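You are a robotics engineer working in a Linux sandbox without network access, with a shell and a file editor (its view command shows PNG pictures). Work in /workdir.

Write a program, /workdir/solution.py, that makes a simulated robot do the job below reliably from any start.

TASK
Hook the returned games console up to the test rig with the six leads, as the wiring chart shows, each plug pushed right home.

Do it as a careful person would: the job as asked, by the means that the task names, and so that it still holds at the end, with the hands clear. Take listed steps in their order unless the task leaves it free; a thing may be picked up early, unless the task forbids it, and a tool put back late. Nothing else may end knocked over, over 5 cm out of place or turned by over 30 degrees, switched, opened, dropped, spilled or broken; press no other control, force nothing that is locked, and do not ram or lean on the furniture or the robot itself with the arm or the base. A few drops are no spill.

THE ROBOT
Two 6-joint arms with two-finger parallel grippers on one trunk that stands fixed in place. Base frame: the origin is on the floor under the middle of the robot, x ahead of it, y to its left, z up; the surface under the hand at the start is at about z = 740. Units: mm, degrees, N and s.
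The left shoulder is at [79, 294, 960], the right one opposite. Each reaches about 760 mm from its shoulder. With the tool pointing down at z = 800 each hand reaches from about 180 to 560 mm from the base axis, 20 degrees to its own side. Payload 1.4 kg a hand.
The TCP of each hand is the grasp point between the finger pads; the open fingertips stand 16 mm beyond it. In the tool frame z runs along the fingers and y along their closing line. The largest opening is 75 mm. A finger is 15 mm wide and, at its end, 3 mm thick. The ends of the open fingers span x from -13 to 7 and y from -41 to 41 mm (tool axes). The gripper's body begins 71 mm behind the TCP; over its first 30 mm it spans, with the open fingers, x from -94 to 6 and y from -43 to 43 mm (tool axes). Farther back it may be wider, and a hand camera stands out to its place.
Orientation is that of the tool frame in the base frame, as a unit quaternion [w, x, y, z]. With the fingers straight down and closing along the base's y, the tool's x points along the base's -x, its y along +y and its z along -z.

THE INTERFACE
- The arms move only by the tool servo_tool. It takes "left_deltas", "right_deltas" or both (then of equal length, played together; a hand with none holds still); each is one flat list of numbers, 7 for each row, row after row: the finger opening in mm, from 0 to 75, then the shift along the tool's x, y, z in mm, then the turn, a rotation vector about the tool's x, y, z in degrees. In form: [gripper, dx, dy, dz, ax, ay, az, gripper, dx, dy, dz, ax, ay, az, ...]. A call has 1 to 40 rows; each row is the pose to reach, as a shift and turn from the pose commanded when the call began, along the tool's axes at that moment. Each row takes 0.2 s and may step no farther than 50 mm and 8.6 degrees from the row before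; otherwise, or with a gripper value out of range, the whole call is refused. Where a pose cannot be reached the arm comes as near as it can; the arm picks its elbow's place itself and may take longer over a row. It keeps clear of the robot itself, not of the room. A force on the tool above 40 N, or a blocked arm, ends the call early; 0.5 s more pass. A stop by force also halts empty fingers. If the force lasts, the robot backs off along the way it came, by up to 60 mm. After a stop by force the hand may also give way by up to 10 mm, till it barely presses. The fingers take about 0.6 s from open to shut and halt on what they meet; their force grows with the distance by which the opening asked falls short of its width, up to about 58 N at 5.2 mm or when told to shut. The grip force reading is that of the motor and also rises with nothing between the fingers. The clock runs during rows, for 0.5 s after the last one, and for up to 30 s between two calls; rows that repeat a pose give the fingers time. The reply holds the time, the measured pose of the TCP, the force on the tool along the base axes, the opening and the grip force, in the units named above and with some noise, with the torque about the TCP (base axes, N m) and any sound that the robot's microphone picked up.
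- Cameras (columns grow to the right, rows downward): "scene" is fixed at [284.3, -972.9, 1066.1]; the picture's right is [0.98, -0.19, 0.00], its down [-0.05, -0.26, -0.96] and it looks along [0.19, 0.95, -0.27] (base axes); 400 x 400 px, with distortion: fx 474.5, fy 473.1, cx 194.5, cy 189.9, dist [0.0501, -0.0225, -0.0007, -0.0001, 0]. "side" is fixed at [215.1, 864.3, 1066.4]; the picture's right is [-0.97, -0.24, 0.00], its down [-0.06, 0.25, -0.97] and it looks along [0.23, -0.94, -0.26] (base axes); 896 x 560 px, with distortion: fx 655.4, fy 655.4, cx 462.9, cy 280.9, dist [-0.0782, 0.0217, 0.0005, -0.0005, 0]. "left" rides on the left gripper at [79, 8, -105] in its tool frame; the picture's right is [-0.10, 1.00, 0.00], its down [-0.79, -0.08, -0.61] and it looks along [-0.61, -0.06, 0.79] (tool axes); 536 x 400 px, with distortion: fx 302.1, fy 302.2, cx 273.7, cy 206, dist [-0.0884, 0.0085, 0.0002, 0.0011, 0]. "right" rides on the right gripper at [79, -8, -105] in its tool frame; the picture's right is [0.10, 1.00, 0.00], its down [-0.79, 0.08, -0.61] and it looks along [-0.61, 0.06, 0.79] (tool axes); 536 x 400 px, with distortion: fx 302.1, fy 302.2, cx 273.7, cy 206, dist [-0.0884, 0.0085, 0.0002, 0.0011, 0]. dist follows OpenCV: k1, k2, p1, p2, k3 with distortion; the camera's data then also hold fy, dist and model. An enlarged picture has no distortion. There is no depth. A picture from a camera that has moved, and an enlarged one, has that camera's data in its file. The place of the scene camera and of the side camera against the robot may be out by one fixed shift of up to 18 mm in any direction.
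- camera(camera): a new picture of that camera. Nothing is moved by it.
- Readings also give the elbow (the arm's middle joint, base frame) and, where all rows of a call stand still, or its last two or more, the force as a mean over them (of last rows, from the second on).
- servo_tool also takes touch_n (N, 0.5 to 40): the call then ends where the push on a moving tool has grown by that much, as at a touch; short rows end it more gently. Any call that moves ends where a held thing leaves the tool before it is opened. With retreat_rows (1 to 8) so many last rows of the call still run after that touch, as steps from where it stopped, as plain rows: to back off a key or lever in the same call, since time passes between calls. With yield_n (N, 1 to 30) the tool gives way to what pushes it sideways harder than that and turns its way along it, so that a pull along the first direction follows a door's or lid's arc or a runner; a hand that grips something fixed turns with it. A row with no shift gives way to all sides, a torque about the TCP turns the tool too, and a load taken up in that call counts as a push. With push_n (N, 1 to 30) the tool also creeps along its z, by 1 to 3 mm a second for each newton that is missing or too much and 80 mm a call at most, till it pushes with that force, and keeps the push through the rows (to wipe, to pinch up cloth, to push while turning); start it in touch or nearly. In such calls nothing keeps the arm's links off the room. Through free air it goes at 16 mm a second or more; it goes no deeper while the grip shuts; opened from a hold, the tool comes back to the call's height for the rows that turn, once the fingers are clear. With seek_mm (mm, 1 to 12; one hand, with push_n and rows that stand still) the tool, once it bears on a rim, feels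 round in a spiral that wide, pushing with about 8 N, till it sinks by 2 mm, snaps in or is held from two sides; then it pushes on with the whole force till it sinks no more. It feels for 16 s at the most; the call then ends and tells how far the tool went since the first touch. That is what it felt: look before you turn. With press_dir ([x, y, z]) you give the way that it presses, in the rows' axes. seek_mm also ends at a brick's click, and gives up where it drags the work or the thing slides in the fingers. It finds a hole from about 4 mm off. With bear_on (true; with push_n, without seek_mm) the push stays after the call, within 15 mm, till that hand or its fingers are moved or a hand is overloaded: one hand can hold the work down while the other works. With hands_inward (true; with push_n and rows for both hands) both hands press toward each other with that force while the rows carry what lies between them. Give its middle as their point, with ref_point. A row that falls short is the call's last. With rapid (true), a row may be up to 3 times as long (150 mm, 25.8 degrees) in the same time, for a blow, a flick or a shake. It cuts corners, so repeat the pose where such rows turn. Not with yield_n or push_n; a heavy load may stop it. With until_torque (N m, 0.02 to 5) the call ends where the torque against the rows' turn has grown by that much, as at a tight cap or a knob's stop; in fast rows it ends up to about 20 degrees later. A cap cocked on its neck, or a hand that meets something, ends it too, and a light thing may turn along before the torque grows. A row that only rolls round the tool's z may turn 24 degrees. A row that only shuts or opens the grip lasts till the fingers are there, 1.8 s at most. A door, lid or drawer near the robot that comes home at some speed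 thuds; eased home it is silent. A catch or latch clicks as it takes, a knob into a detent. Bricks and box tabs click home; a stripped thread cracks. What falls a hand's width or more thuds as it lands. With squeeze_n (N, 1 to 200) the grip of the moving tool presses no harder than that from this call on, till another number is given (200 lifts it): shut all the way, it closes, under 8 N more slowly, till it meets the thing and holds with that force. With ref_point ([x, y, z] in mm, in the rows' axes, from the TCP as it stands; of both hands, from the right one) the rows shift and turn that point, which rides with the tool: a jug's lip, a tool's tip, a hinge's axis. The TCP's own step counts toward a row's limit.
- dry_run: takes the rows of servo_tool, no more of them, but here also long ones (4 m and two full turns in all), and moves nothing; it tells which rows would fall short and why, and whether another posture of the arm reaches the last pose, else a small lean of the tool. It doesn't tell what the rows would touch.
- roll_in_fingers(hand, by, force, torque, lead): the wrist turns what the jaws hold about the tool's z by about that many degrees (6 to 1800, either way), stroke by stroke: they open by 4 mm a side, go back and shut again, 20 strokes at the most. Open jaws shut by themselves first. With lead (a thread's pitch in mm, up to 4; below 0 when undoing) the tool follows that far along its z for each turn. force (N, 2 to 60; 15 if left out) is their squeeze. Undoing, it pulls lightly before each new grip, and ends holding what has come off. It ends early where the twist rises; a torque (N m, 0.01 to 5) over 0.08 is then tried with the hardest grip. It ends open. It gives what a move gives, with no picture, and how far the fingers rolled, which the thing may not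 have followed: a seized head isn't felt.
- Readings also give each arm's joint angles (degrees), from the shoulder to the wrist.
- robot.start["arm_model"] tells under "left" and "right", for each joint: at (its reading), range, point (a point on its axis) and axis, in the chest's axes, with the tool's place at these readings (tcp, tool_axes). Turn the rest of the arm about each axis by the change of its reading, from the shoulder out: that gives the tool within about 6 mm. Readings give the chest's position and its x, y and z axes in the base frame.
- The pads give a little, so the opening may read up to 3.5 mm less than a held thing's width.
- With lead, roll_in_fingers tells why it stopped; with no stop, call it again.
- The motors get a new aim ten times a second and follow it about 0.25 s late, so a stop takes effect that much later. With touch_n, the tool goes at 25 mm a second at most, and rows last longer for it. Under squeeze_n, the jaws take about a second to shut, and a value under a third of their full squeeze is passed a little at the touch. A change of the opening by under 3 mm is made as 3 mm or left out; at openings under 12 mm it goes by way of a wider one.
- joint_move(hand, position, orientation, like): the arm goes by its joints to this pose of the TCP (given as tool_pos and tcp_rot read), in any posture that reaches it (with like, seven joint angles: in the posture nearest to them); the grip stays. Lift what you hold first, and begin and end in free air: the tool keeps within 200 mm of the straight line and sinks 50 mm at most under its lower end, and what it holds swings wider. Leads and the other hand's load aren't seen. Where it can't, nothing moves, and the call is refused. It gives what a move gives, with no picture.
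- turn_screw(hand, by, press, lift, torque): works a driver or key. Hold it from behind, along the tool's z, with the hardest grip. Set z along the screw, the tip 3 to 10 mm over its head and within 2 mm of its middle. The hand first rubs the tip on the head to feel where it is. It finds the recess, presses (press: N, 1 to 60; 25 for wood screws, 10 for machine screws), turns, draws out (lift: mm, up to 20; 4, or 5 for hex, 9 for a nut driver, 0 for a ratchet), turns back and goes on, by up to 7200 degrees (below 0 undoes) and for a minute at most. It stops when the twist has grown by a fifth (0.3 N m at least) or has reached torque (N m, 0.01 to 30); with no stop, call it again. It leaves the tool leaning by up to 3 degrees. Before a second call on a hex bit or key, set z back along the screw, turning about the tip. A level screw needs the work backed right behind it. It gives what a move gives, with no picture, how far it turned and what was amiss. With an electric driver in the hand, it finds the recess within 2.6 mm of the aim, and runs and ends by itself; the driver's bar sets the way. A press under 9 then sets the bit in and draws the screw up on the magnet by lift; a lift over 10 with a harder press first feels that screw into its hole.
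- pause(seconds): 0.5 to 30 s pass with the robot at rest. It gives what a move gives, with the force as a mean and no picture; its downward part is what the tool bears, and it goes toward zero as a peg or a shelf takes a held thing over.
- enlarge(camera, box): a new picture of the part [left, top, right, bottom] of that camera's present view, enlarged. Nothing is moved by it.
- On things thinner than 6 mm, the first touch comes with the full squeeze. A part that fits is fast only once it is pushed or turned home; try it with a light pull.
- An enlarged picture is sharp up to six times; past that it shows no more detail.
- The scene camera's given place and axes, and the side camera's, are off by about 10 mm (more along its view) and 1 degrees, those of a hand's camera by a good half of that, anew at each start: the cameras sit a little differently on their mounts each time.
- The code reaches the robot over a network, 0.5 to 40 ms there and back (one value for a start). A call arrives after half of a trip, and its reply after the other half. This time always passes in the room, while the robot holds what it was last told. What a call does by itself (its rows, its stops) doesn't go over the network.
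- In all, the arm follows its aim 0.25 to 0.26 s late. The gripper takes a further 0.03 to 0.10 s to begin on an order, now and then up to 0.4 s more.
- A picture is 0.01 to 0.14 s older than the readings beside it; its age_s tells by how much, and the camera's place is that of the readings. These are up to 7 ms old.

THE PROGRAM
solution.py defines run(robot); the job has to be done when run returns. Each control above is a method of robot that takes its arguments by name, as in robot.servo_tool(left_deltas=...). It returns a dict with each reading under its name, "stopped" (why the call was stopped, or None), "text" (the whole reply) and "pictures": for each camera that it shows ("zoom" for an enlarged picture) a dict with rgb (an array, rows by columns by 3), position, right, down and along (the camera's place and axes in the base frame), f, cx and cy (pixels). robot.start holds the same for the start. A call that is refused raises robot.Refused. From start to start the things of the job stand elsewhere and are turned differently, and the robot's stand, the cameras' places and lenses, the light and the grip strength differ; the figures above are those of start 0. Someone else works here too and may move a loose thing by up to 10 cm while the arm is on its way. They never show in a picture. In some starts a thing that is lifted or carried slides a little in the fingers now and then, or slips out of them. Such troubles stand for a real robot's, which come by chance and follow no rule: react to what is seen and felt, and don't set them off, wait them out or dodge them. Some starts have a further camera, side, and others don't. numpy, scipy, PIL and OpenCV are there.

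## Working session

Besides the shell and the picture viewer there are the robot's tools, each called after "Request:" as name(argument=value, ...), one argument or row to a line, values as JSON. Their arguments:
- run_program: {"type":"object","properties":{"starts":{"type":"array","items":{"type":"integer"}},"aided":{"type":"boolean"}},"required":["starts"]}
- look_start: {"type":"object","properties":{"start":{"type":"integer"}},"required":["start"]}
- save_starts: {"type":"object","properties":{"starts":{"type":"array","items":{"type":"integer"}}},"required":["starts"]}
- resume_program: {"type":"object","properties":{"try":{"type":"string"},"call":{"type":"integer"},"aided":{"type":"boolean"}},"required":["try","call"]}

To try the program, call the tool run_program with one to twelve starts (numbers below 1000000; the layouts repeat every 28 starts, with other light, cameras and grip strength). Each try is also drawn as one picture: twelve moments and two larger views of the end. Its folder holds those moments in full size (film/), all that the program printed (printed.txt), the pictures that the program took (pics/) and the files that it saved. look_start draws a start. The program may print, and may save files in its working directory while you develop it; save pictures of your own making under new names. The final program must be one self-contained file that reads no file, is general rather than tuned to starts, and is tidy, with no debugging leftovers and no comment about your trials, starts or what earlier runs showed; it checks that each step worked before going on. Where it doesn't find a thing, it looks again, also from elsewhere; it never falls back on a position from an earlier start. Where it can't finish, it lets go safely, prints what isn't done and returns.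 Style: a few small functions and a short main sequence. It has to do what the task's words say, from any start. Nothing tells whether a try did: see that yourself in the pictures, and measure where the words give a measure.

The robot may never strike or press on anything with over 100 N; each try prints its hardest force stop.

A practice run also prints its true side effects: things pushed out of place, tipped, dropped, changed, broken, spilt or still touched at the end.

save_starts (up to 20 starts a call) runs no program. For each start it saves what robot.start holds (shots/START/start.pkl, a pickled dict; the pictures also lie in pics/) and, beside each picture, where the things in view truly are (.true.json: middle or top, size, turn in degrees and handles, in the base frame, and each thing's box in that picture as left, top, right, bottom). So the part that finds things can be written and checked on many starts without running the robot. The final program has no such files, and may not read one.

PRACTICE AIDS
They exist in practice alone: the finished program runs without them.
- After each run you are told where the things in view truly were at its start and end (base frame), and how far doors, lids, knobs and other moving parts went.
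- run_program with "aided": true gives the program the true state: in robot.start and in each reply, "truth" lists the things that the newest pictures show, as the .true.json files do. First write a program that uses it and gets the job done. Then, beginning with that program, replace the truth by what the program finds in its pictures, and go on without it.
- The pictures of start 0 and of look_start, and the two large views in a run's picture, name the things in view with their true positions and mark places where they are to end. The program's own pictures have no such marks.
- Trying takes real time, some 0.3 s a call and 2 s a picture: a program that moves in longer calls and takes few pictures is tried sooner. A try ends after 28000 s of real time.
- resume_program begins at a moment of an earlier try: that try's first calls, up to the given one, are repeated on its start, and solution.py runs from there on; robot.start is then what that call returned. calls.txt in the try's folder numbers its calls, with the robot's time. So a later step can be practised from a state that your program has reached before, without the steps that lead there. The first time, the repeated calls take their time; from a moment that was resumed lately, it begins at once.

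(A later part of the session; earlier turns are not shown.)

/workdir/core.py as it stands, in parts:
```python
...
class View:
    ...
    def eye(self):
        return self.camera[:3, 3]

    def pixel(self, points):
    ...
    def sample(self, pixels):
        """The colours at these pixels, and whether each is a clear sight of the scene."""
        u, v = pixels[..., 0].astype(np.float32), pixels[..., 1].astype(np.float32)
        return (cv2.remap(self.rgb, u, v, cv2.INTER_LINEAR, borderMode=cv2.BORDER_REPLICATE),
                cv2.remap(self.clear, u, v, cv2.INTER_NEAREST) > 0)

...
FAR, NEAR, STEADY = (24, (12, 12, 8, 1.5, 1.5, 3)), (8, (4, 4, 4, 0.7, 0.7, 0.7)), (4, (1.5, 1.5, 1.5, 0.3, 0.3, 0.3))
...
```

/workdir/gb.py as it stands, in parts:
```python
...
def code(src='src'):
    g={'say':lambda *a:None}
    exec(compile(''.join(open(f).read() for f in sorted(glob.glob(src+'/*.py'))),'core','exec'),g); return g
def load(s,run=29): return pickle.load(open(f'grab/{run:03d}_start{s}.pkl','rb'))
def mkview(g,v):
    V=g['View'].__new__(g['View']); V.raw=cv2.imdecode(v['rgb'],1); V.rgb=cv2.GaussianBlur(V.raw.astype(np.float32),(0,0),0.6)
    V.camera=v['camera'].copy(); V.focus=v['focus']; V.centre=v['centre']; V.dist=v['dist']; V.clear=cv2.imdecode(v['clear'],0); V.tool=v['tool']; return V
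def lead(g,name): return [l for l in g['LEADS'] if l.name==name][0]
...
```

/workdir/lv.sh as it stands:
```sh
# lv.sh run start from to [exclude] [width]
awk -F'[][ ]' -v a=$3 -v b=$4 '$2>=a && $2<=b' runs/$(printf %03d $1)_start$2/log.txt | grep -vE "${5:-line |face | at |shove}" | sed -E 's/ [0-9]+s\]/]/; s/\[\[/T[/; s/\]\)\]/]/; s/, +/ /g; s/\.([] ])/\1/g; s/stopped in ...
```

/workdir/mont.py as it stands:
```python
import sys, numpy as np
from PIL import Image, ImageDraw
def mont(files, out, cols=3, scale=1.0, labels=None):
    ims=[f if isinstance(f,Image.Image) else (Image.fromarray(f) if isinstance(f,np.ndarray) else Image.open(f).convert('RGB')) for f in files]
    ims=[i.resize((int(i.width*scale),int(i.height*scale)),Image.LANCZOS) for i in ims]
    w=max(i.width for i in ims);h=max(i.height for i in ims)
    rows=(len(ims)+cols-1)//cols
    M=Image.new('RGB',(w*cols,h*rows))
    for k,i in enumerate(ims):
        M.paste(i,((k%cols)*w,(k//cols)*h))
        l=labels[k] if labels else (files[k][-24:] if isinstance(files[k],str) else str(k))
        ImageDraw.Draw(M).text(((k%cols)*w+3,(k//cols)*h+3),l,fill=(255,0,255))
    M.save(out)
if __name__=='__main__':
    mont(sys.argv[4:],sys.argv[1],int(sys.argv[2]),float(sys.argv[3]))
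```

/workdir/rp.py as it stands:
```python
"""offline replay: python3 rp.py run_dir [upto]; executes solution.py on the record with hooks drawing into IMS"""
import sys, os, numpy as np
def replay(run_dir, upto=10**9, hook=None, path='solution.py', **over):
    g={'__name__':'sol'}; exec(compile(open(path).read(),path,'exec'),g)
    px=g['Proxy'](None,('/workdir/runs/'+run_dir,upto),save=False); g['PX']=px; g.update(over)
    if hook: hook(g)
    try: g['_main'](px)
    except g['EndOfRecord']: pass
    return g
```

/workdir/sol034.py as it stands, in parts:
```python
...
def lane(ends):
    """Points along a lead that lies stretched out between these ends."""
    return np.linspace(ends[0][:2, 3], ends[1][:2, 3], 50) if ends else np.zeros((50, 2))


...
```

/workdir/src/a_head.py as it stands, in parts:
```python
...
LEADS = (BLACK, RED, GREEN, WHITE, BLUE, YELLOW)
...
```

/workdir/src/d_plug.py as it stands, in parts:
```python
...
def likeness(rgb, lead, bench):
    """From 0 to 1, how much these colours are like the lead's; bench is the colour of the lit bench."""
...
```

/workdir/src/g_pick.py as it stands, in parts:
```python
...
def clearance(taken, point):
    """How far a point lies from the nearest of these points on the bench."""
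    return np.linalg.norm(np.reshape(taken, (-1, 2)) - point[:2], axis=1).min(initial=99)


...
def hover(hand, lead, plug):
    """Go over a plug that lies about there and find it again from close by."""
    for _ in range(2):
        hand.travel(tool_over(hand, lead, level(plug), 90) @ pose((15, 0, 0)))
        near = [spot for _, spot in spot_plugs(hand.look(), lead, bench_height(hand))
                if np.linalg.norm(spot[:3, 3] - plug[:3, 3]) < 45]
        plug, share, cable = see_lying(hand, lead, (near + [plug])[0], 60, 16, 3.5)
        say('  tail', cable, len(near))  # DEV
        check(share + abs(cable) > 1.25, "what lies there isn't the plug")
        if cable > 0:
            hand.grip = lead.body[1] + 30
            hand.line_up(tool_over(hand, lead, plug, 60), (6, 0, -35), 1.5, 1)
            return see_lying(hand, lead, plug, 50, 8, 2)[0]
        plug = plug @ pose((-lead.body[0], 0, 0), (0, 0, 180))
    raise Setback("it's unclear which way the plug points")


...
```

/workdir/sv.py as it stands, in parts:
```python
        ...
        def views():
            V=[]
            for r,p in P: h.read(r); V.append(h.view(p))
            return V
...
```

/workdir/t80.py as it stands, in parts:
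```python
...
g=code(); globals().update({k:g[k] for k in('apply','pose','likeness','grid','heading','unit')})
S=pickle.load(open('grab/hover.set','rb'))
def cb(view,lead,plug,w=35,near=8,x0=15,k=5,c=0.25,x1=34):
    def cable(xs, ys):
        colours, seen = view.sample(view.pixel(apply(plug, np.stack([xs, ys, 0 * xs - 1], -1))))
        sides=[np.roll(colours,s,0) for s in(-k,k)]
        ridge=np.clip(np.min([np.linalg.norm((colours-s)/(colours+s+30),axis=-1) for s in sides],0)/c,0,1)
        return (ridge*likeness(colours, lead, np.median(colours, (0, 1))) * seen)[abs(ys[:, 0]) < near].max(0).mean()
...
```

```bash
cd /workdir && sh lv.sh 37 40 640 720 | head -40; cat > t82.py <<'EOF'
import sys,pickle
from gb import *
g=code(); S=pickle.load(open('grab/hover.set','rb'))
for a in sys.argv[1:]:
    r,n=a.split(':'); r=r.replace('.','_start')
    e=[e for e in S if e['run']==r and e['n']==int(n)][0]
    print(a,e['truth'])
    for s,p in g['spot_plugs'](mkview(g,e['wide']),lead(g,e['lead']),741): print('  ',round(s,2),p[:2,3],round(g['heading'](p)))
EOF
python3 t82.py 037.40:653 037.55:383
```

```text
[650] black [(1.68 333 40 -80) (1.03 515 400 95) (0.88 508 96 89) (0.85 367 300 75)]
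[650] try black [333 40] -80.0
[650] hold -4 (0 0 25) 167.63
[653] rolled 0.53 [-5.9 -0.2 -2.2 1.1 -5 1.6] 0.55
[653] plug [332.7 7.6 743.6] 83.43 0 [-24.8 -2.5 -2.9 1.2 -2.5 13.4] 0.53
[653] tail -0.85 4
[653] hold -4 (0 0 25) 155.13
[656] rolled 0.55 [2.4 -0.2 3.8 -15.6 -0.1 -1.5] 0.56
[656] plug [330.1 -23.7 745.4] -92.32 -1 [-0.7 0.9 3.3 -1.3 1.5 4.3] 0.55
[656] tail 0.45 0
[656] FAILED find_plug what lies there isn't the plug
[656] try black [515.9 400.4] 95.0
[656] hold -4 (-12 0 25) -9.57
[659] rolled 0.68 [-8.5 -23.5 19.7 2 2.2 2.5] 0.9
[659] plug [538.1 374.6 772.6] 2.22 2 [-7.7 -19 26.1 1.9 2.2 7.2] 0.9
[659] tail 0.95 4
[659] hold -4 (0 0 35) 7.41
[661] plug [537.8 368.9 773 ] 1.92 2 [-0.6 -5.7 0.6 0.8 1.5 -0.4] 0.86
[661] == black DC IN [537.8 368.9] 1.92
[661] plan DC IN 25 0
[661] hold -4 (0 0 25) 0.73
[664] plug [536.1 367.9 773.5] 1.65 1 [-1.7 -0.9 0.5 -0.9 -0.8 -0.2] 0.98
[665] down -7 1.25 1.67 room 0.73
[666] down 5 1.2 -3.73 room 0.73
[667] down 9 0.27 -7.93 room 0.73
[668] down 13 0.53 -9.53 room 0.73
[669] width -0.8
[670] flat 2 0.0 0.09
[671] FAILED serve the arm was stopped
[672] DONE False [17.1 303.2 1.7]
[673] HEARD servo_tool pop
[679] INSPECT DC IN False empty 0.97
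[682] INSPECT DC OUT True empty 0.97
[694] black [(2.36 476 407 25) (1.24 333 40 -75) (0.78 507 -97 -90) (0.75 516 102 89)]
[694] ends [(343.04593264508725) (428.95967126363485)] -43.89 -43.89
[694] try black [65 215.5] -155.0
[694] hold 12 (-18 0 25) 378.38
[695] STOP None ["left hand out of reach approached as far as the arm can: row 15 (row 15: the arm would 
[695] FAILED find_plug the arm was stopped
[695] try black [476.4 407.3] 25.0
037.40:653 [(array([518., 367., 775.]), 0.0, 87), (array([337.,  49., 746.]), -88.0, 90)]
   0.69 [338.9  33.2] 70
   0.65 [334.   62.6] 85
   0.6 [519.  -51.7] -90
   0.59 [337.3  35.5] -80
   0.48 [519.  -51.7] -90
   0.47 [338.5  38.4] 70
   0.26 [508.9  32. ] 5
   0.26 [359.4 -63.3] -50
037.55:383 [(array([518., 367., 773.]), 0.0, 92), (array([301.,  60., 746.]), 261.0, 90)]
   1.0 [298.5  64.5] 90
   1.0 [297.   25.5] -90
   0.83 [292.2  57.1] 105
   0.39 [552.  -52.5] 90
```

```bash
cd /workdir && grep -l thinnest t*.py; cat t57.py; for f in $(grep -l thinnest t*.py); do echo "--- $f"; cat $f; done; ls grab/*.look | tr '\n' ' '; grep -h order runs/037_start41/log.txt runs/034_start69/log.txt
```

```text
import sys,pickle,glob,numpy as np,cv2,os
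from rp import replay
class Stop(BaseException): pass
for d in sys.argv[1:]:
    run=os.path.basename(d); out={'views':{}}
    def hook(g):
        V=g['View']; init=V.__init__
        def __init__(self,p): init(self,p); self.raw=p['rgb']
        V.__init__=__init__
        sv=g['survey']
        def survey(hand,shift=0):
            vs=sv(hand,shift)
            out['views'][hand.side]=[dict(rgb=cv2.imencode('.png',v.raw)[1],camera=v.camera.copy(),focus=v.focus,centre=v.centre,dist=v.dist,clear=cv2.imencode('.png',v.clear)[1],tool=v.tool) for v in vs]
            out[hand.side]=dict(faces=dict(hand.faces),turns=dict(hand.turns),bench=hand.bench)
            return vs
        g['survey']=survey
        pj=g['plan_jobs']
        def plan_jobs(docks,ends):
            out['ends']={l.name:e for l,e in ends.items()}; out['order']=[j.lead.name for j in pj(docks,ends)]
            out['origins']={d.socket.label:d.origin for d in docks}
            raise Stop
        g['plan_jobs']=plan_jobs
    try: replay(run,80,hook)
    except Stop: pickle.dump(out,open(f'grab/{run}.look','wb')); print(run,out['order'],flush=True)
    except Exception as e: print(run,'ERR',repr(e))
grab/029_start37.look grab/029_start53.look grab/029_start58.look grab/029_start59.look grab/029_start63.look grab/029_start66.look grab/029_start67.look grab/029_start69.look grab/029_start71.look grab/029_start73.look grab/029_start77.look grab/029_start78.look grab/034_start101.look grab/034_start107.look grab/034_start110.look grab/034_start66.look grab/034_start67.look grab/034_start69.look grab/034_start77.look grab/034_start86.look grab/034_start87.look grab/034_start93.look grab/034_start95.look grab/034_start99.look grab/035_start29.look grab/035_start32.look grab/035_start33.look grab/035_start34.look grab/035_start36.look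 grab/035_start42.look grab/035_start44.look grab/035_start46.look grab/035_start47.look grab/035_start48.look grab/036_start52.look grab/036_start55.look [50 55s] order ['green', 'red', 'black', 'blue', 'yellow', 'white'] [('green', 'red', 854)]
[50 56s] order ['green', 'red', 'black', 'blue', 'yellow', 'white'] [('green', 'red', 767)]
```

```bash
cd /workdir && cat t63.py; ls tmp | head -50; sh lv.sh 37 41 560 720 'line |face | at |shove|held|PECK|PUSH|TOUCH|down|hold|rolled|tail|width|flat|plan' | head -60
```

```text
from gb import *
import itertools
g=code(); globals().update({k:g[k] for k in('likeness','clearance','BENCH','LEADS','grid','MAP_STEP')})
def bench_map(view,height):
    xs, ys = grid(np.arange(150, 600, MAP_STEP), view.eye[1] + np.arange(-260, 260, MAP_STEP))
    points = np.stack([xs, ys, np.full_like(xs, BENCH + height)], -1)
    colours, seen = view.sample(view.pixel(points))
    colours[~seen] = np.median(colours[seen], 0)
    return points,colours,seen,np.float32(cv2.medianBlur(np.uint8(colours), 41))
def under(m,lead,other):
    points,colours,seen,bench=m
    own,across=(np.float32(likeness(colours,each,bench)*seen*(points[...,0]<505)) for each in (lead,other))
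    near=cv2.dilate(own,np.ones((11,11)))
    gaps=np.minimum(np.roll(near,8,0),np.roll(near,-8,0))-cv2.dilate(np.maximum(own,~seen),np.ones((1,17)))
    s=gaps*across
    return s.max(),points.reshape(-1,3)[s.argmax()]
TOP={1:['gre>bla'],4:['yel>bla'],5:['blu>yel','blu>bla'],6:['gre>bla'],7:['bla>red','blu>yel'],9:['gre>bla','blu?yel'],11:['yel>blu'],13:['whi>yel'],17:['gre>bla'],18:['bla>red'],22:['red>gre'],26:['yel>whi'],27:['yel>bla']}
for f in sorted(glob.glob('grab/*.look'),key=lambda f:int(f.split('start')[1][:-5])%28):
    k=int(f.split('start')[1][:-5])%28; o=pickle.load(open(f,'rb')); maps=[bench_map(mkview(g,v),3) for s in('left','right') for v in o['views'][s]]
    out=[]
    for a,b in itertools.permutations(LEADS,2):
        R=sorted((under(m,a,b) for m in maps),key=lambda r:-r[0])
        if R[0][0]>.25: out.append(f'{b.name[:3]}>{a.name[:3]} {R[0][0]:.2f},{R[1][0]:.2f} {R[0][1][:2].astype(int)}')
    if out or k in TOP: print(k,f[5:-5],TOP.get(k,''),' | '.join(out),flush=True)
037_start32.cmp
037_start40.cmp
a.png
b.png
ba.pkl
ds4.out
e.py
fits_024_start11.pkl
g1.txt
h1.log
h2.log
held_022_start0.pkl
held_022_start2.pkl
held_022_start8.pkl
held_022_start9.pkl
l1.txt
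mos.pkl
o1
o2
old22.py
r1.pkl
r2.pkl
roll.pkl
s1.pkl
s2.pkl
see_022_start2.pkl
t36.pkl
x.py
x_crease=12 roll0=2.5 roll=1.5 pr=15 xr=13 p0=4 pitch=3 grey=.3 p0=2.5 x0=3.txt
x_crease=12 roll0=2.5 roll=1.5 pr=15 xr=13 p0=4 pitch=3 grey=.3 rear=2.txt
x_crease=12 roll0=2.5 roll=1.5 pr=15 xr=13 p0=4 pitch=3 grey=.3 side=.5 cx=1.4.txt
x_crease=12 roll0=2.5 roll=1.5 pr=15 xr=13 p0=4 pitch=3 grey=.3 side=.5 div=2.txt
x_crease=12 roll0=2.5 roll=1.5 pr=15 xr=13 p0=4 pitch=3 grey=.3 side=.5 grey=0.txt
x_crease=12 roll0=2.5 roll=1.5 pr=15 xr=13 p0=4 pitch=3 grey=.3 side=.5 nms=1.5.txt
x_crease=12 roll0=2.5 roll=1.5 pr=15 xr=13 p0=4 pitch=3 grey=.3 side=.5 pivot=11.txt
x_crease=12 roll0=2.5 roll=1.5 pr=15 xr=13 p0=4 pitch=3 grey=.3 side=.5 redo=.6.txt
x_crease=12 roll0=2.5 roll=1.5 pr=15 xr=13 p0=4 pitch=3 grey=.3 side=.5 side=.3.txt
x_crease=12 roll0=2.5 roll=1.5 pr=15 xr=13 p0=4 pitch=3 grey=.3 side=.5 skip=1.txt
x_crease=12 roll0=2.5 roll=1.5 pr=15 xr=13 p0=4 pitch=3 grey=.3 side=.5 slide=-2,0,2.txt
x_crease=12 roll0=2.5 roll=1.5 pr=15 xr=13 p0=4 pitch=3 grey=.3 side=.5 x0=3.txt
x_crease=12 roll0=2.5 roll=1.5 pr=15 xr=13 p0=4 pitch=3 grey=.3 side=.5 xs=.6 zs=.4.txt
x_crease=12 roll0=2.5 roll=1.5 pr=15 xr=13 p0=4 pitch=3 grey=.3 side=.5.txt
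x_crease=12 roll0=2.5 roll=1.5 pr=15 xr=13 p0=4 pitch=3 grey=.3 xs=.6 zs=.4.txt
x_crease=12 roll0=2.5 roll=1.5 pr=15 xr=13 p0=4 pitch=3 grey=.3.txt
x_crease=12 roll0=2.5 roll=1.5 pr=15 xr=13 p0=4 pitch=3 tipw=0 grey=.3.txt
x_crease=12 roll0=2.5 roll=1.5 pr=15 xr=13 p0=4 pitch=3 tipw=0.txt
x_crease=12 roll0=2.5 roll=1.5 pr=15 xr=13 p0=4 pitch=3.txt
x_n=5.txt
x_tipw=0 crease=12 roll0=2.5 roll=1.5 pr=15 xr=13 p0=4 grey=.3 pitch=3 side=.4 rear=2.txt
x_tipw=0 crease=12 roll0=2.5 roll=1.5 pr=15 xr=13 p0=4 grey=.3 pitch=3.txt
[565] yellow [(2.09 362 96 65) (1.42 215 -342 -109)]
[565] ends [(346.0245593270793) (516.6597826965129)] 0.43 0.43
[565] try yellow [215.5 -342.9] -110.0
[568] plug [223.1 -342.6 747.2] -106.11 1 [4.1 2.3 0.2 1.6 1.2 3.9] 1.0
[570] plug [222.9 -341.8 747.3] -106.28 0 [-0.7 -0.3 0 -1.3 0.4 -0.2] 0.98
[570] == yellow NET IN [222.9 -341.8] -106.28
[572] plug [222.4 -339.6 748 ] -106.42 0 [-2 -1.2 0.6 -0.1 -0.3 -0.1] 0.97
[602] HEARD servo_tool snap
[604] DONE True [10.5 -0.2 0.9]
[609] INSPECT NET False empty 0.98
[612] INSPECT NET IN True [-1.6 0 0.8 -2.2 0.1 -1 ] 0.97 hole None
[624] yellow [(1.88 339 -43 89) (0.35 450 -381 165) (0.34 497 -419 -40)]
[624] try yellow [339 -43.1] 90.0
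[627] plug [343.7 -46.6 748.3] 94.08 -1 [-6.2 -0.5 1.3 -1.4 3.4 -0.9] 0.9
[629] plug [344.5 -47.8 747.6] 93.85 -1 [-1.2 -0.7 -0.7 -0.3 -0.8 -0.3] 1.0
[629] == yellow NET [344.5 -47.8] 93.85
[631] plug [342.7 -47.9 747.8] 94.2 -1 [0.1 1.8 0.2 -0.2 -0.8 0.3] 0.95
[672] HEARD servo_tool snap
[674] DONE True [10.9 1.1 0.7]
[679] INSPECT NET True [-1 0.2 0.6 -0.9 0 -0.1] 0.97 hole None
[682] INSPECT NET IN True [-1 0.1 0.5 -1.6 0.3 -1.7] 0.97 hole None
[686] INSPECT USB 1 False empty 0.98
[689] INSPECT DRIVE False empty 0.98
[701] white [(0.96 298 -292 -135) (0.62 449 -55 160) (0.39 496 -271 150) (0.37 473 -107 -145)]
[701] ends [(326.1943691982865) (195.10742879178468)] 37.03 32.53
[701] try white [298.9 -292.2] -135.0
[704] plug [307.8 -294.8 749 ] -136.02 -87 [10.1 -0.6 4 -87.7 0.2 -1.3] 0.87
[706] plug [308 -289.1 740.8] -134.38 -85 [-4.3 8 -4.3 2.6 -1.8 -2.2] 0.8
[706] == white DRIVE [308 -289.1] -134.38
[706] CROWDED there is no room for the fingers
[710] plug [307.9 -293.7 748.2] -135.67 -87 [8.2 -0.4 3.2 -87.6 0.8 -0.3] 0.9
[712] plug [308 -289.2 741.5] -134.38 -85 [-3.2 6.6 -3.4 2.3 -1.5 -3.3] 0.79
[712] PULL white [326.1 -270.7] [288.6 -335.6] 70.46 65.29 99 19.35
[714] plug [307.8 -287.6 744.4] -133.98 -84 [-0.8 -3 -1 0.7 -0.4 -0.1] 0.75
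```

```bash
cd /workdir && cat > t83.py <<'EOF'
from gb import *
import itertools
g=code(); globals().update({k:g[k] for k in('likeness','clearance','BENCH','LEADS','grid','lane','unit')})
def width_kept(views, lead, cable, other, H):
    spine = np.linspace(cable[4], cable[-5], 400)
    near = np.array([clearance(other, point) < 35 for point in spine])
    points = np.dstack([*np.moveaxis(spine[:, None] + np.arange(-45, 45, 0.75)[:, None] * (1, 0), -1, 0), np.full((400, 120), H + 3)])
    shares = []
    for view in views:
        colours, seen = view.sample(view.pixel(points))
        rows = seen.all(1) & (abs(spine[:, 1] - view.eye[1]) < FAR)
        if (rows & near).sum() > 30:
            widths = likeness(colours, lead, np.median(colours[rows], (0, 1))).sum(1)
            shares.append(widths[rows & near].min() / (np.percentile(widths[rows], 40) + 1))
    return min(shares, default=1), shares
FAR=float(sys.argv[1]) if len(sys.argv)>1 else 170
TOP={1:['gre>bla'],4:['yel>bla'],5:['blu>yel','blu>bla'],6:['gre>bla'],7:['bla>red','blu>yel'],9:['gre>bla','blu?yel'],11:['yel>blu'],13:['whi>yel'],17:['gre>bla'],18:['bla>red'],22:['red>gre'],26:['yel>whi'],27:['yel>bla']}
for f in sorted(glob.glob('grab/*.look'),key=lambda f:int(f.split('start')[1][:-5])%28):
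    k=int(f.split('start')[1][:-5])%28; o=pickle.load(open(f,'rb')); views={s:[mkview(g,v) for v in o['views'][s]] for s in('left','right')}
    out=[]
    for a,b in itertools.combinations(LEADS,2):
        la,lb=lane(o['ends'][a.name]),lane(o['ends'][b.name])
        d=min(clearance(la,p) for p in lb)
        if d<12:
            ta,tb=[width_kept(views[x.hand],x,l,m,o[x.hand]['faces']['rig'][2]-34) for x,l,m in((a,la,lb),(b,lb,la))]
            v='  ' if abs(ta[0]-tb[0])<.25 else '<' if ta[0]<tb[0] else '>'
            out.append(f'{a.name[:3]} {v} {b.name[:3]} d{d:.0f} {ta[0]:.2f}/{len(ta[1])},{tb[0]:.2f}/{len(tb[1])}')
    if out or k in TOP: print(k,f[5:-5],TOP.get(k,''),' | '.join(out),[n[:3] for n in o['order']],flush=True)
EOF
python3 t83.py | tr -d "'"
```

```text
1 035_start29 [gre>bla] bla < red d5 0.00/2,0.84/2 | bla    gre d3 0.74/2,0.83/2 [red, gre, bla, whi, blu, yel]
4 035_start32 [yel>bla] bla < yel d2 0.06/1,0.81/1 [gre, red, whi, blu, yel, bla]
5 035_start33 [blu>yel, blu>bla] bla    blu d1 0.52/1,0.72/1 | blu > yel d3 0.73/4,0.00/4 [gre, red, bla, yel, whi, blu]
6 035_start34 [gre>bla] bla < gre d4 0.00/2,0.78/2 [red, gre, bla, whi, blu, yel]
7 029_start63 [bla>red, blu>yel] bla    red d3 0.73/2,0.81/2 | blu < yel d1 0.04/3,0.80/2 [gre, red, bla, blu, yel, whi]
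9 029_start37 [gre>bla, blu?yel] bla < gre d1 0.20/2,0.77/3 | blu > yel d3 0.26/4,0.00/3 [red, gre, bla, blu, whi, yel]
9 034_start93 [gre>bla, blu?yel] bla < gre d1 0.17/2,0.78/3 | blu    yel d1 0.12/4,0.00/3 [red, gre, bla, blu, whi, yel]
11 034_start95 [yel>blu] bla < red d7 0.10/3,0.79/3 | blu < yel d3 0.08/4,0.69/3 [bla, gre, red, yel, blu, whi]
11 034_start67 [yel>blu] bla < red d11 0.08/3,0.80/3 | blu < yel d2 0.09/4,0.83/3 [red, bla, gre, yel, blu, whi]
11 029_start67 [yel>blu] blu < yel d4 0.07/4,0.82/3 [red, bla, gre, yel, blu, whi]
13 029_start69 [whi>yel] whi    yel d3 0.23/2,0.00/2 [gre, red, bla, blu, yel, whi]
13 034_start69 [whi>yel] whi    yel d1 0.25/2,0.00/2 [gre, red, bla, blu, yel, whi]
17 029_start73 [gre>bla] bla < gre d1 0.34/2,0.78/3 [red, bla, whi, blu, yel, gre]
17 034_start101 [gre>bla] bla < gre d2 0.21/3,0.79/3 [red, bla, whi, blu, yel, gre]
18 035_start46 [bla>red] bla > red d0 0.36/3,0.00/3 [blu, gre, red, bla, yel, whi]
22 029_start78 [red>gre] red > gre d3 0.66/3,0.01/3 [whi, blu, yel, gre, red, bla]
24 036_start52  whi    blu d10 1.00/0,1.00/0 [blu, whi, red, gre, bla, yel]
26 034_start110 [yel>whi] whi < yel d3 0.01/2,0.80/2 [gre, red, bla, whi, yel, blu]
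27 036_start55 [yel>bla]  [gre, red, bla, whi, blu, yel]
```

```bash
cd /workdir && cat > t84.py <<'EOF'
from gb import *
g=code(); ims=[];lab=[]
for a in sys.argv[1:]:
    run,side=a.split(':'); o=pickle.load(open(f'grab/{run}.look','rb'))
    for v in o['views'][side]:
        V=mkview(g,v); ims.append(np.ascontiguousarray((255*(V.raw/255)**.8).astype(np.uint8))[::-1,::-1].copy()); lab.append(a)
mont(ims,'tmp/a.png',3,1.0,lab)
EOF
python3 t84.py 029_start63:right
```

```text
(no output)
```

View /workdir/tmp/a.png

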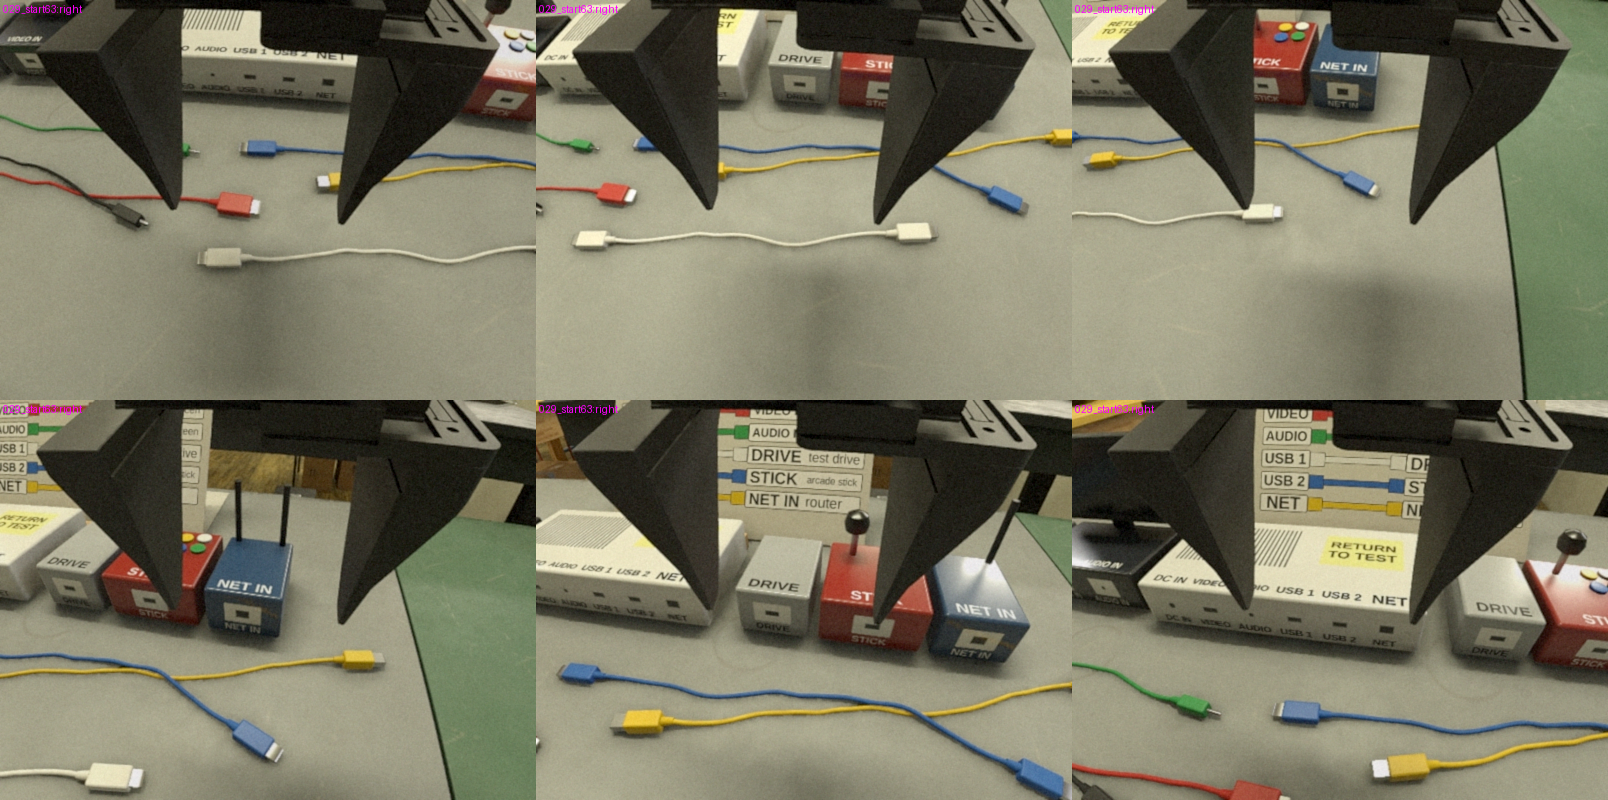

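```bash
cd /workdir && cat > t83.py <<'EOF'
from gb import *
import itertools
g=code(); globals().update({k:g[k] for k in('likeness','clearance','BENCH','LEADS','grid','lane','unit')})
def width_kept(views, lead, cable, other, H):
    spine = np.linspace((*cable[3], H + 3), (*cable[-4], H + 3), 400)
    points, shares = spine[:, None] + np.outer(np.arange(-W, W, 0.75), (1, 0, 0)), [1]
    for view in views:
        colours, seen = view.sample(view.pixel(points))
        bench = np.median(colours[seen], 0) if seen.any() else 0
        own, across = (np.float32(likeness(colours, each, bench) * (points[...,0]<505)) for each in (lead, other))
        own=np.clip(own*2-.5,0,1); across=np.clip(across*2-.5,0,1)
        rows = seen.all(1) & (abs(spine[:, 1] - view.eye[1]) < FAR)
        met = rows & ((cv2.dilate(own, np.ones((31, 5))) * across).sum(1) > 3)
        if met.any() and rows.sum()>80:
            shares.append(own.sum(1)[met].min() / (np.percentile(own.sum(1)[rows], 40) + 1))
    return np.median(shares[1:]) if len(shares)>1 else 1, shares[1:]
FAR=float(sys.argv[1]); W=float(sys.argv[2])
TOP={1:['gre>bla'],4:['yel>bla'],5:['blu>yel','blu>bla'],6:['gre>bla'],7:['bla>red','blu>yel'],9:['gre>bla','blu?yel'],11:['yel>blu'],13:['whi>yel'],17:['gre>bla'],18:['bla>red'],22:['red>gre'],26:['yel>whi'],27:['yel>bla']}
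for f in sorted(glob.glob('grab/*.look'),key=lambda f:int(f.split('start')[1][:-5])%28):
    k=int(f.split('start')[1][:-5])%28; o=pickle.load(open(f,'rb')); views={s:[mkview(g,v) for v in o['views'][s]] for s in('left','right')}
    out=[]
    for a,b in itertools.combinations(LEADS,2):
        la,lb=lane(o['ends'][a.name]),lane(o['ends'][b.name])
        d=min(clearance(la,p) for p in lb)
        if d<30:
            ta,tb=[width_kept(views[x.hand],x,l,m,o[x.hand]['faces']['rig'][2]-34) for x,l,m in((a,la,b),(b,lb,a))]
            v='  ' if abs(ta[0]-tb[0])<.25 else '<' if ta[0]<tb[0] else '>'
            if min(ta[1]+tb[1]+[1])<.5: out.append(f'{a.name[:3]} {v} {b.name[:3]} d{d:.0f} {(np.array(ta[1])*10).astype(int)}{(np.array(tb[1])*10).astype(int)}')
    if out or k in TOP: print(k,f[5:-5],TOP.get(k,''),' | '.join(out),flush=True)
EOF
python3 t83.py 170 55| tr -d "'"
```

```text
1 035_start29 [gre>bla] bla < red d5 [0 7][11 15] | bla < gre d3 [0][14 10]
3 029_start59  red < gre d20 [0 0][]
3 034_start87  red < gre d14 [0 0 0][]
4 035_start32 [yel>bla] bla < yel d2 [0][8]
5 035_start33 [blu>yel, blu>bla] blu > yel d3 [7 7][0]
6 035_start34 [gre>bla] bla < gre d4 [ 0  0 10][10  9]
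7 029_start63 [bla>red, blu>yel] blu > yel d1 [8 5 7][0 0 0]
9 029_start37 [gre>bla, blu?yel] bla < gre d1 [7 1 3][9] | blu < yel d3 [0][]
9 034_start93 [gre>bla, blu?yel] bla < gre d1 [8 1 3][9] | blu < yel d1 [0][]
11 034_start95 [yel>blu] bla < red d7 [0 0][13 10 10] | blu < yel d3 [0][]
11 034_start67 [yel>blu] bla < red d11 [0 0][15 10 10] | blu < yel d2 [0][8]
11 029_start67 [yel>blu] bla < red d14 [0 0][13 10 10] | blu < yel d4 [0][8]
13 029_start69 [whi>yel] 
13 034_start69 [whi>yel] bla > whi d30 [][0 0]
17 029_start73 [gre>bla] bla < gre d1 [2 4][9 9]
17 034_start101 [gre>bla] bla < gre d2 [1 5][8 9]
18 035_start46 [bla>red] bla > red d0 [3 7 6][0 0]
22 029_start78 [red>gre] red > gre d3 [6 6][0 0]
26 034_start110 [yel>whi] whi < yel d3 [0][11  8]
27 036_start55 [yel>bla] 
```

```bash
cd /workdir && cat > t84.py <<'EOF'
from gb import *
g=code(); ims=[];lab=[]
for a in sys.argv[1:]:
    run,side,ks=a.split(':'); o=pickle.load(open(f'grab/{run}.look','rb'))
    for k in ks:
        V=mkview(g,o['views'][side][int(k)]); ims.append(np.ascontiguousarray((255*(V.raw/255)**.8).astype(np.uint8))[::-1,::-1].copy()); lab.append(a)
mont(ims,'tmp/a.png',3,1.0,lab)
EOF
python3 t84.py 034_start69:right:014 034_start67:left:04 034_start87:left:4
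```

```text
(no output)
```

View /workdir/tmp/a.png

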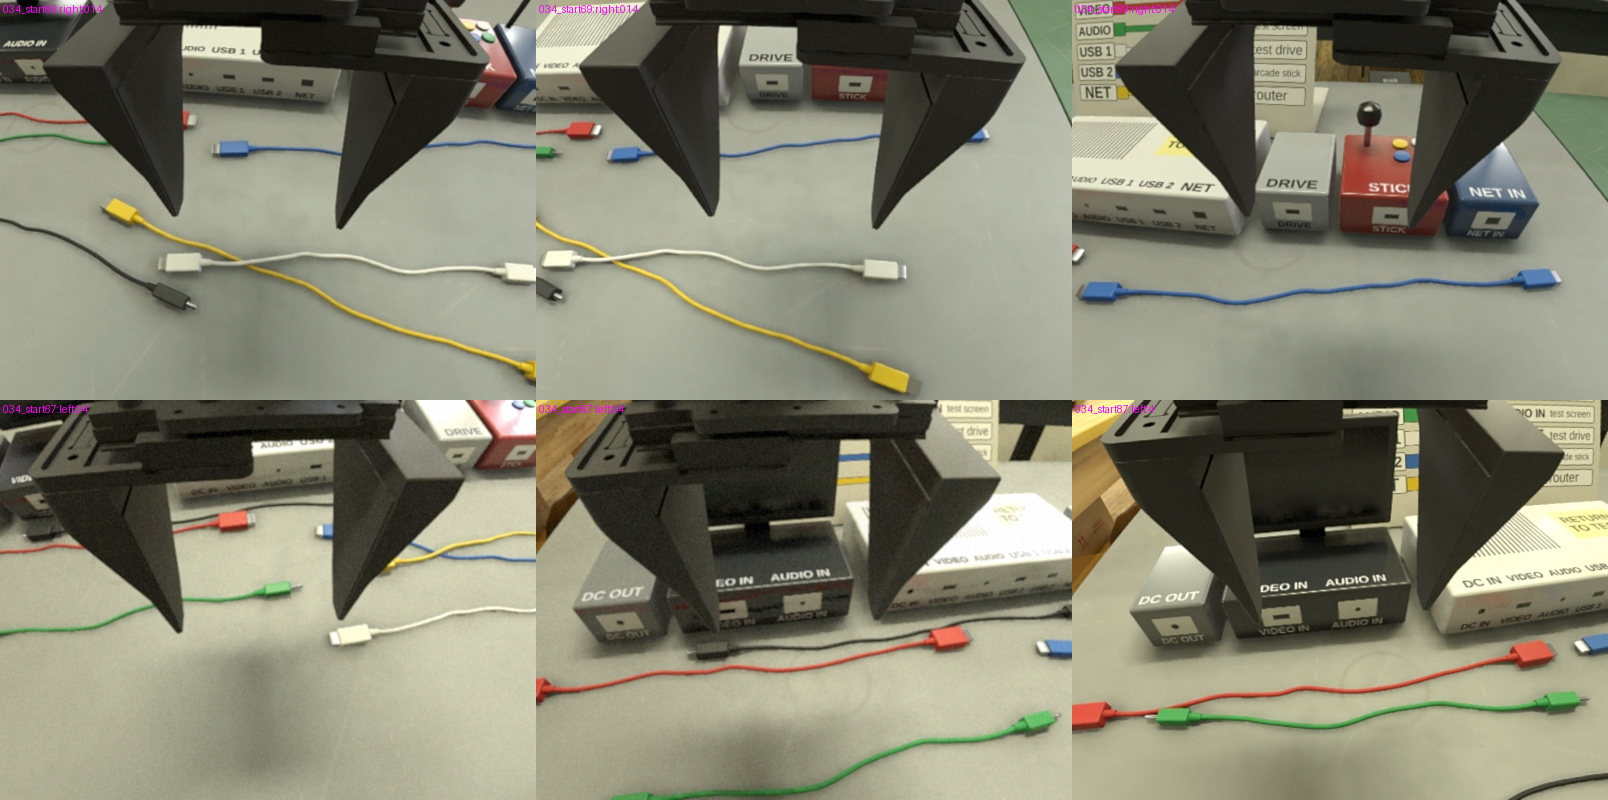

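```bash
cd /workdir && cat > t83.py <<'EOF'
from gb import *
import itertools
g=code(); globals().update({k:g[k] for k in('likeness','clearance','BENCH','LEADS','grid','lane','unit')})
def width_kept(views, lead, cable, other, H):
    spine = np.linspace((*cable[4], H + 3), (*cable[-5], H + 3), 400)
    points, shares = spine[:, None] + np.outer(np.arange(-W, W, 0.75), (1, 0, 0)), []
    near = np.array([clearance(other, point) < NEAR for point in spine])
    for view in views:
        colours, seen = view.sample(view.pixel(points))
        rows = seen.all(1) & (abs(spine[:, 1] - view.eye[1]) < FAR)
        if (rows & near).sum() > 30:
            widths = (likeness(colours, lead, np.float32(cv2.medianBlur(np.uint8(colours), 41)))*(points[...,0]<515)).sum(1)
            shares.append(widths[rows & near].min() / (np.percentile(widths[rows], 40) + 1))
    return min(shares, default=1), shares
FAR=float(sys.argv[1]); W=float(sys.argv[2]); NEAR=float(sys.argv[3])
TOP={1:['gre>bla'],4:['yel>bla'],5:['blu>yel','blu>bla'],6:['gre>bla'],7:['bla>red','blu>yel'],9:['gre>bla','blu?yel'],11:['yel>blu'],13:['whi>yel'],17:['gre>bla'],18:['bla>red'],22:['red>gre'],26:['yel>whi'],27:['yel>bla']}
for f in sorted(glob.glob('grab/*.look'),key=lambda f:int(f.split('start')[1][:-5])%28):
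    k=int(f.split('start')[1][:-5])%28; o=pickle.load(open(f,'rb')); views={s:[mkview(g,v) for v in o['views'][s]] for s in('left','right')}
    out=[]
    for a,b in itertools.combinations(LEADS,2):
        la,lb=lane(o['ends'][a.name]),lane(o['ends'][b.name])
        d=min(clearance(la,p) for p in lb)
        if d<12:
            ta,tb=[width_kept(views[x.hand],x,l,m,o[x.hand]['faces']['rig'][2]-34) for x,l,m in((a,la,lb),(b,lb,la))]
            v='  ' if abs(ta[0]-tb[0])<.25 else '<' if ta[0]<tb[0] else '>'
            if 1: out.append(f'{a.name[:3]} {v} {b.name[:3]} d{d:.0f} {(np.array(ta[1])*10).astype(int)}{(np.array(tb[1])*10).astype(int)}')
    if out or k in TOP: print(k,f[5:-5],TOP.get(k,''),' | '.join(out),flush=True)
EOF
python3 t83.py 170 60 50| tr -d "'"
```

```text
1 035_start29 [gre>bla] bla < red d5 [0 0 0][8 8 8] | bla < gre d3 [4 0][8 8]
4 035_start32 [yel>bla] bla < yel d2 [0][4]
5 035_start33 [blu>yel, blu>bla] bla    blu d1 [7][6] | blu > yel d3 [8 7 8][7 0 8]
6 035_start34 [gre>bla] bla < gre d4 [0 0][8 7]
7 029_start63 [bla>red, blu>yel] bla < red d3 [5 0 8][6 7 7] | blu > yel d1 [8 8 7 8][6 0 7]
9 029_start37 [gre>bla, blu?yel] bla < gre d1 [6 0][6 7 8] | blu    yel d3 [7 2 8 8][0 0 7]
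9 034_start93 [gre>bla, blu?yel] bla < gre d1 [6 0 2][5 7 8] | blu > yel d1 [6 2 8 6][0 0 5]
11 034_start95 [yel>blu] bla < red d7 [1 1][8 7 7] | blu < yel d3 [5 7 1 7][5 6]
11 034_start67 [yel>blu] bla < red d11 [1 1][7 6 8] | blu < yel d2 [7 8 1][7 7]
11 029_start67 [yel>blu] blu < yel d4 [6 8 1][7 7]
13 029_start69 [whi>yel] whi > yel d3 [5 7][0 8]
13 034_start69 [whi>yel] whi > yel d1 [5 6][0 7]
17 029_start73 [gre>bla] bla < gre d1 [3 0 0][7 6 7]
17 034_start101 [gre>bla] bla < gre d2 [1 1 5][7 5 7]
18 035_start46 [bla>red] bla > red d0 [3 6 7][0 2]
22 029_start78 [red>gre] red > gre d3 [6 6][7 0 0]
24 036_start52  whi    blu d10 [][]
26 034_start110 [yel>whi] whi < yel d3 [7 0][7 6]
27 036_start55 [yel>bla] 
```

```bash
cd /workdir && sh lv.sh 37 41 700 1300 'line |face | at |shove|held|PECK|PUSH|TOUCH|down|rolled|tail|plan|INSPECT|ends|try|white \[\(|CROWD' 100 | awk '!/plug \[/ || /-[5-9][0-9] \[| [5-9][0-9] \[/' | awk '{k=$2; if(k=="plug" && last=="plug") next; last=k; print}' | head -90
```

```text
[701] hold 12 (0 180 25) 172.82
[704] plug [307.8 -294.8 749 ] -136.02 -87 [10.1 -0.6 4 -87.7 0.2 -1.3] 0.87
[704] hold 12 (-17 180 25) 149.8
[706] plug [308 -289.1 740.8] -134.38 -85 [-4.3 8 -4.3 2.6 -1.8 -2.2] 0.8
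[706] == white DRIVE [308 -289.1] -134.38
[707] hold 12 (0 180 25) 164.05
[710] plug [307.9 -293.7 748.2] -135.67 -87 [8.2 -0.4 3.2 -87.6 0.8 -0.3] 0.9
[710] hold 12 (-17 180 25) 149.87
[712] plug [308 -289.2 741.5] -134.38 -85 [-3.2 6.6 -3.4 2.3 -1.5 -3.3] 0.79
[712] hold 12 (-17 180 25) 150.21
[712] PULL white [326.1 -270.7] [288.6 -335.6] 70.46 65.29 99 19.35
[714] plug [307.8 -287.6 744.4] -133.98 -84 [-0.8 -3 -1 0.7 -0.4 -0.1] 0.75
[717] width -15.1
[717] flat -85 0.3 8.5
[738] hold -4 (-12 12 25) 193.44
[741] plug [264 -364.6 734.2] -127.32 -89 [3.5 1.5 -10.8 -89.7 -2.9 1.3] 0.91
[741] hold 12 (-35 0 25) 165.17
[743] plug [269.3 -351 747 ] -126.56 -89 [-13.8 -13.1 -3.9 0.4 -0.8 0.8] 1.0
[743] == white DRIVE [269.3 -351 ] -126.56
[744] hold -4 (-6 12 25) 196.13
[746] FAILED rise it found no way there; nothing moved
[749] plug [271.4 -353.7 745.8] -127.15 88 [-8.8 -1 0.8 88.2 1.4 3.1] 1.0
[749] hold 12 (8 180 25) 210.97
[751] plug [276.5 -354.4 747.8] -127.77 89 [-2.5 2.1 -4.4 1 -0.6 0.2] 0.84
[751] hold 12 (-17 15 25) 175.56
[751] PULL white [292.4 -333.9] [254.9 -398.8] 68.29 65.29 53.3 -4.25
[754] plug [270.8 -349.8 748 ] -127.48 -90 [-0.1 -0.1 -7.4 -0.1 -0.3 1.7] 0.97
[757] width -11.7
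[757] flat -90 0.3 9.07
[779] hold -4 (0 -12 25) 95.95
[782] plug [369 -148.7 747.5] 142.56 -88 [-2 -0.6 2.5 -88.4 9 -2.7] 0.81
[782] hold 12 (-17 180 25) 110.14
[784] plug [367.5 -148.9 748.6] 143.08 -87 [0.9 -1.1 1.1 1.3 -0.4 3.1] 0.82
[784] == white USB 1 [367.5 -148.9] 143.08
[785] hold -4 (6 -12 25) 92.82
[788] plug [366.8 -147.7 745.6] 142.81 -83 [3 -0.2 0.6 -83.6 1.3 -2 ] 0.8
[788] hold 12 (-17 180 25) 112.2
[790] plug [371 -150 745.5] 143.96 -84 [-4.8 -0 -0.7 -0.8 -0.6 5.5] 0.8
[790] hold 12 (-17 180 25) 107.26
[790] PULL white [392 -165.3] [354.6 -100.4] 14.76 41.62 33.16 1.78
[793] plug [367.9 -147.3 748.3] 143.39 -85 [3.9 -3.2 0 -1.2 0.9 3.3] 0.81
[796] width -12.4
[796] flat -84 0.6 33.31
[801] FAILED rise it found no way there; nothing moved
[820] hold -4 (-12 12 25) 171.69
[823] hold -4 (-12 12 25) 168.59
[825] == white DRIVE [288.2 -361.3] -134.25
[825] hold -4 (-12 12 25) 169.12
[830] width -1.0
[831] flat 0 1.0 12.33
[861] HEARD servo_tool snap
[863] DONE True [6 2 0.4]
[883] hold -4 (6 -22 25) 110.94
[886] hold 12 (-15 180 25) 112.29
[888] == white USB 1 [356.4 -93.8] 165.76
[889] hold -4 (12 -22 25) 105.97
[892] hold 12 (-15 180 25) 112.85
[894] hold 12 (-15 180 25) 115.26
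[894] PULL white [384.5 -99.9] [347 -34.9] 16.03 27.13 54.86 15.43
[899] width -12.8
[899] flat -45 1.0 30.99
[920] hold -4 (12 -12 25) 133.34
[923] hold 12 (-9 180 25) 134.49
[925] == white USB 1 [336.3 -50.7] 167.99
[926] hold -4 (0 -22 25) 130.83
[929] hold 12 (-9 180 25) 134.23
[931] hold 12 (-10 180 25) 134.29
[931] PULL white [363.3 -56.3] [350.8 -34.7] 49.06 30.53 38.61 17.55
[936] width -12.8
[936] flat -31 1.0 21.5
[940] seated 11
[993] hold -4 (12 -12 25) 129.69
[996] hold 12 (-9 180 25) 130.54
[998] == white USB 1 [338.5 -48.4] 170.69
[999] hold -4 (6 -22 25) 127.1
[1002] hold 12 (-9 180 25) 128.78
[1004] hold 12 (-10 180 25) 128.58
[1004] PULL white [368.1 -52.2] [355.6 -30.5] 52.46 33.82 42.11 20.62
[1009] width -12.4
[1009] flat -30 1.0 21.09
[1030] hold -4 (0 -22 25) 138.15
[1033] hold 12 (-9 180 25) 133.36
[1035] == white USB 1 [336.7 -47.4] 171.6
[1036] hold -4 (6 -22 25) 130.89
[1039] hold 12 (-8 180 25) 132.24
[1041] hold 12 (-9 180 25) 134.84
[1041] PULL white [363.4 -51.4] [363.4 -26.4] 47.84 39.83 39.04 21.04
[1046] width -12.4
[1046] flat -27 1.0 18.95
[1067] hold -4 (0 -12 25) 128.9
```

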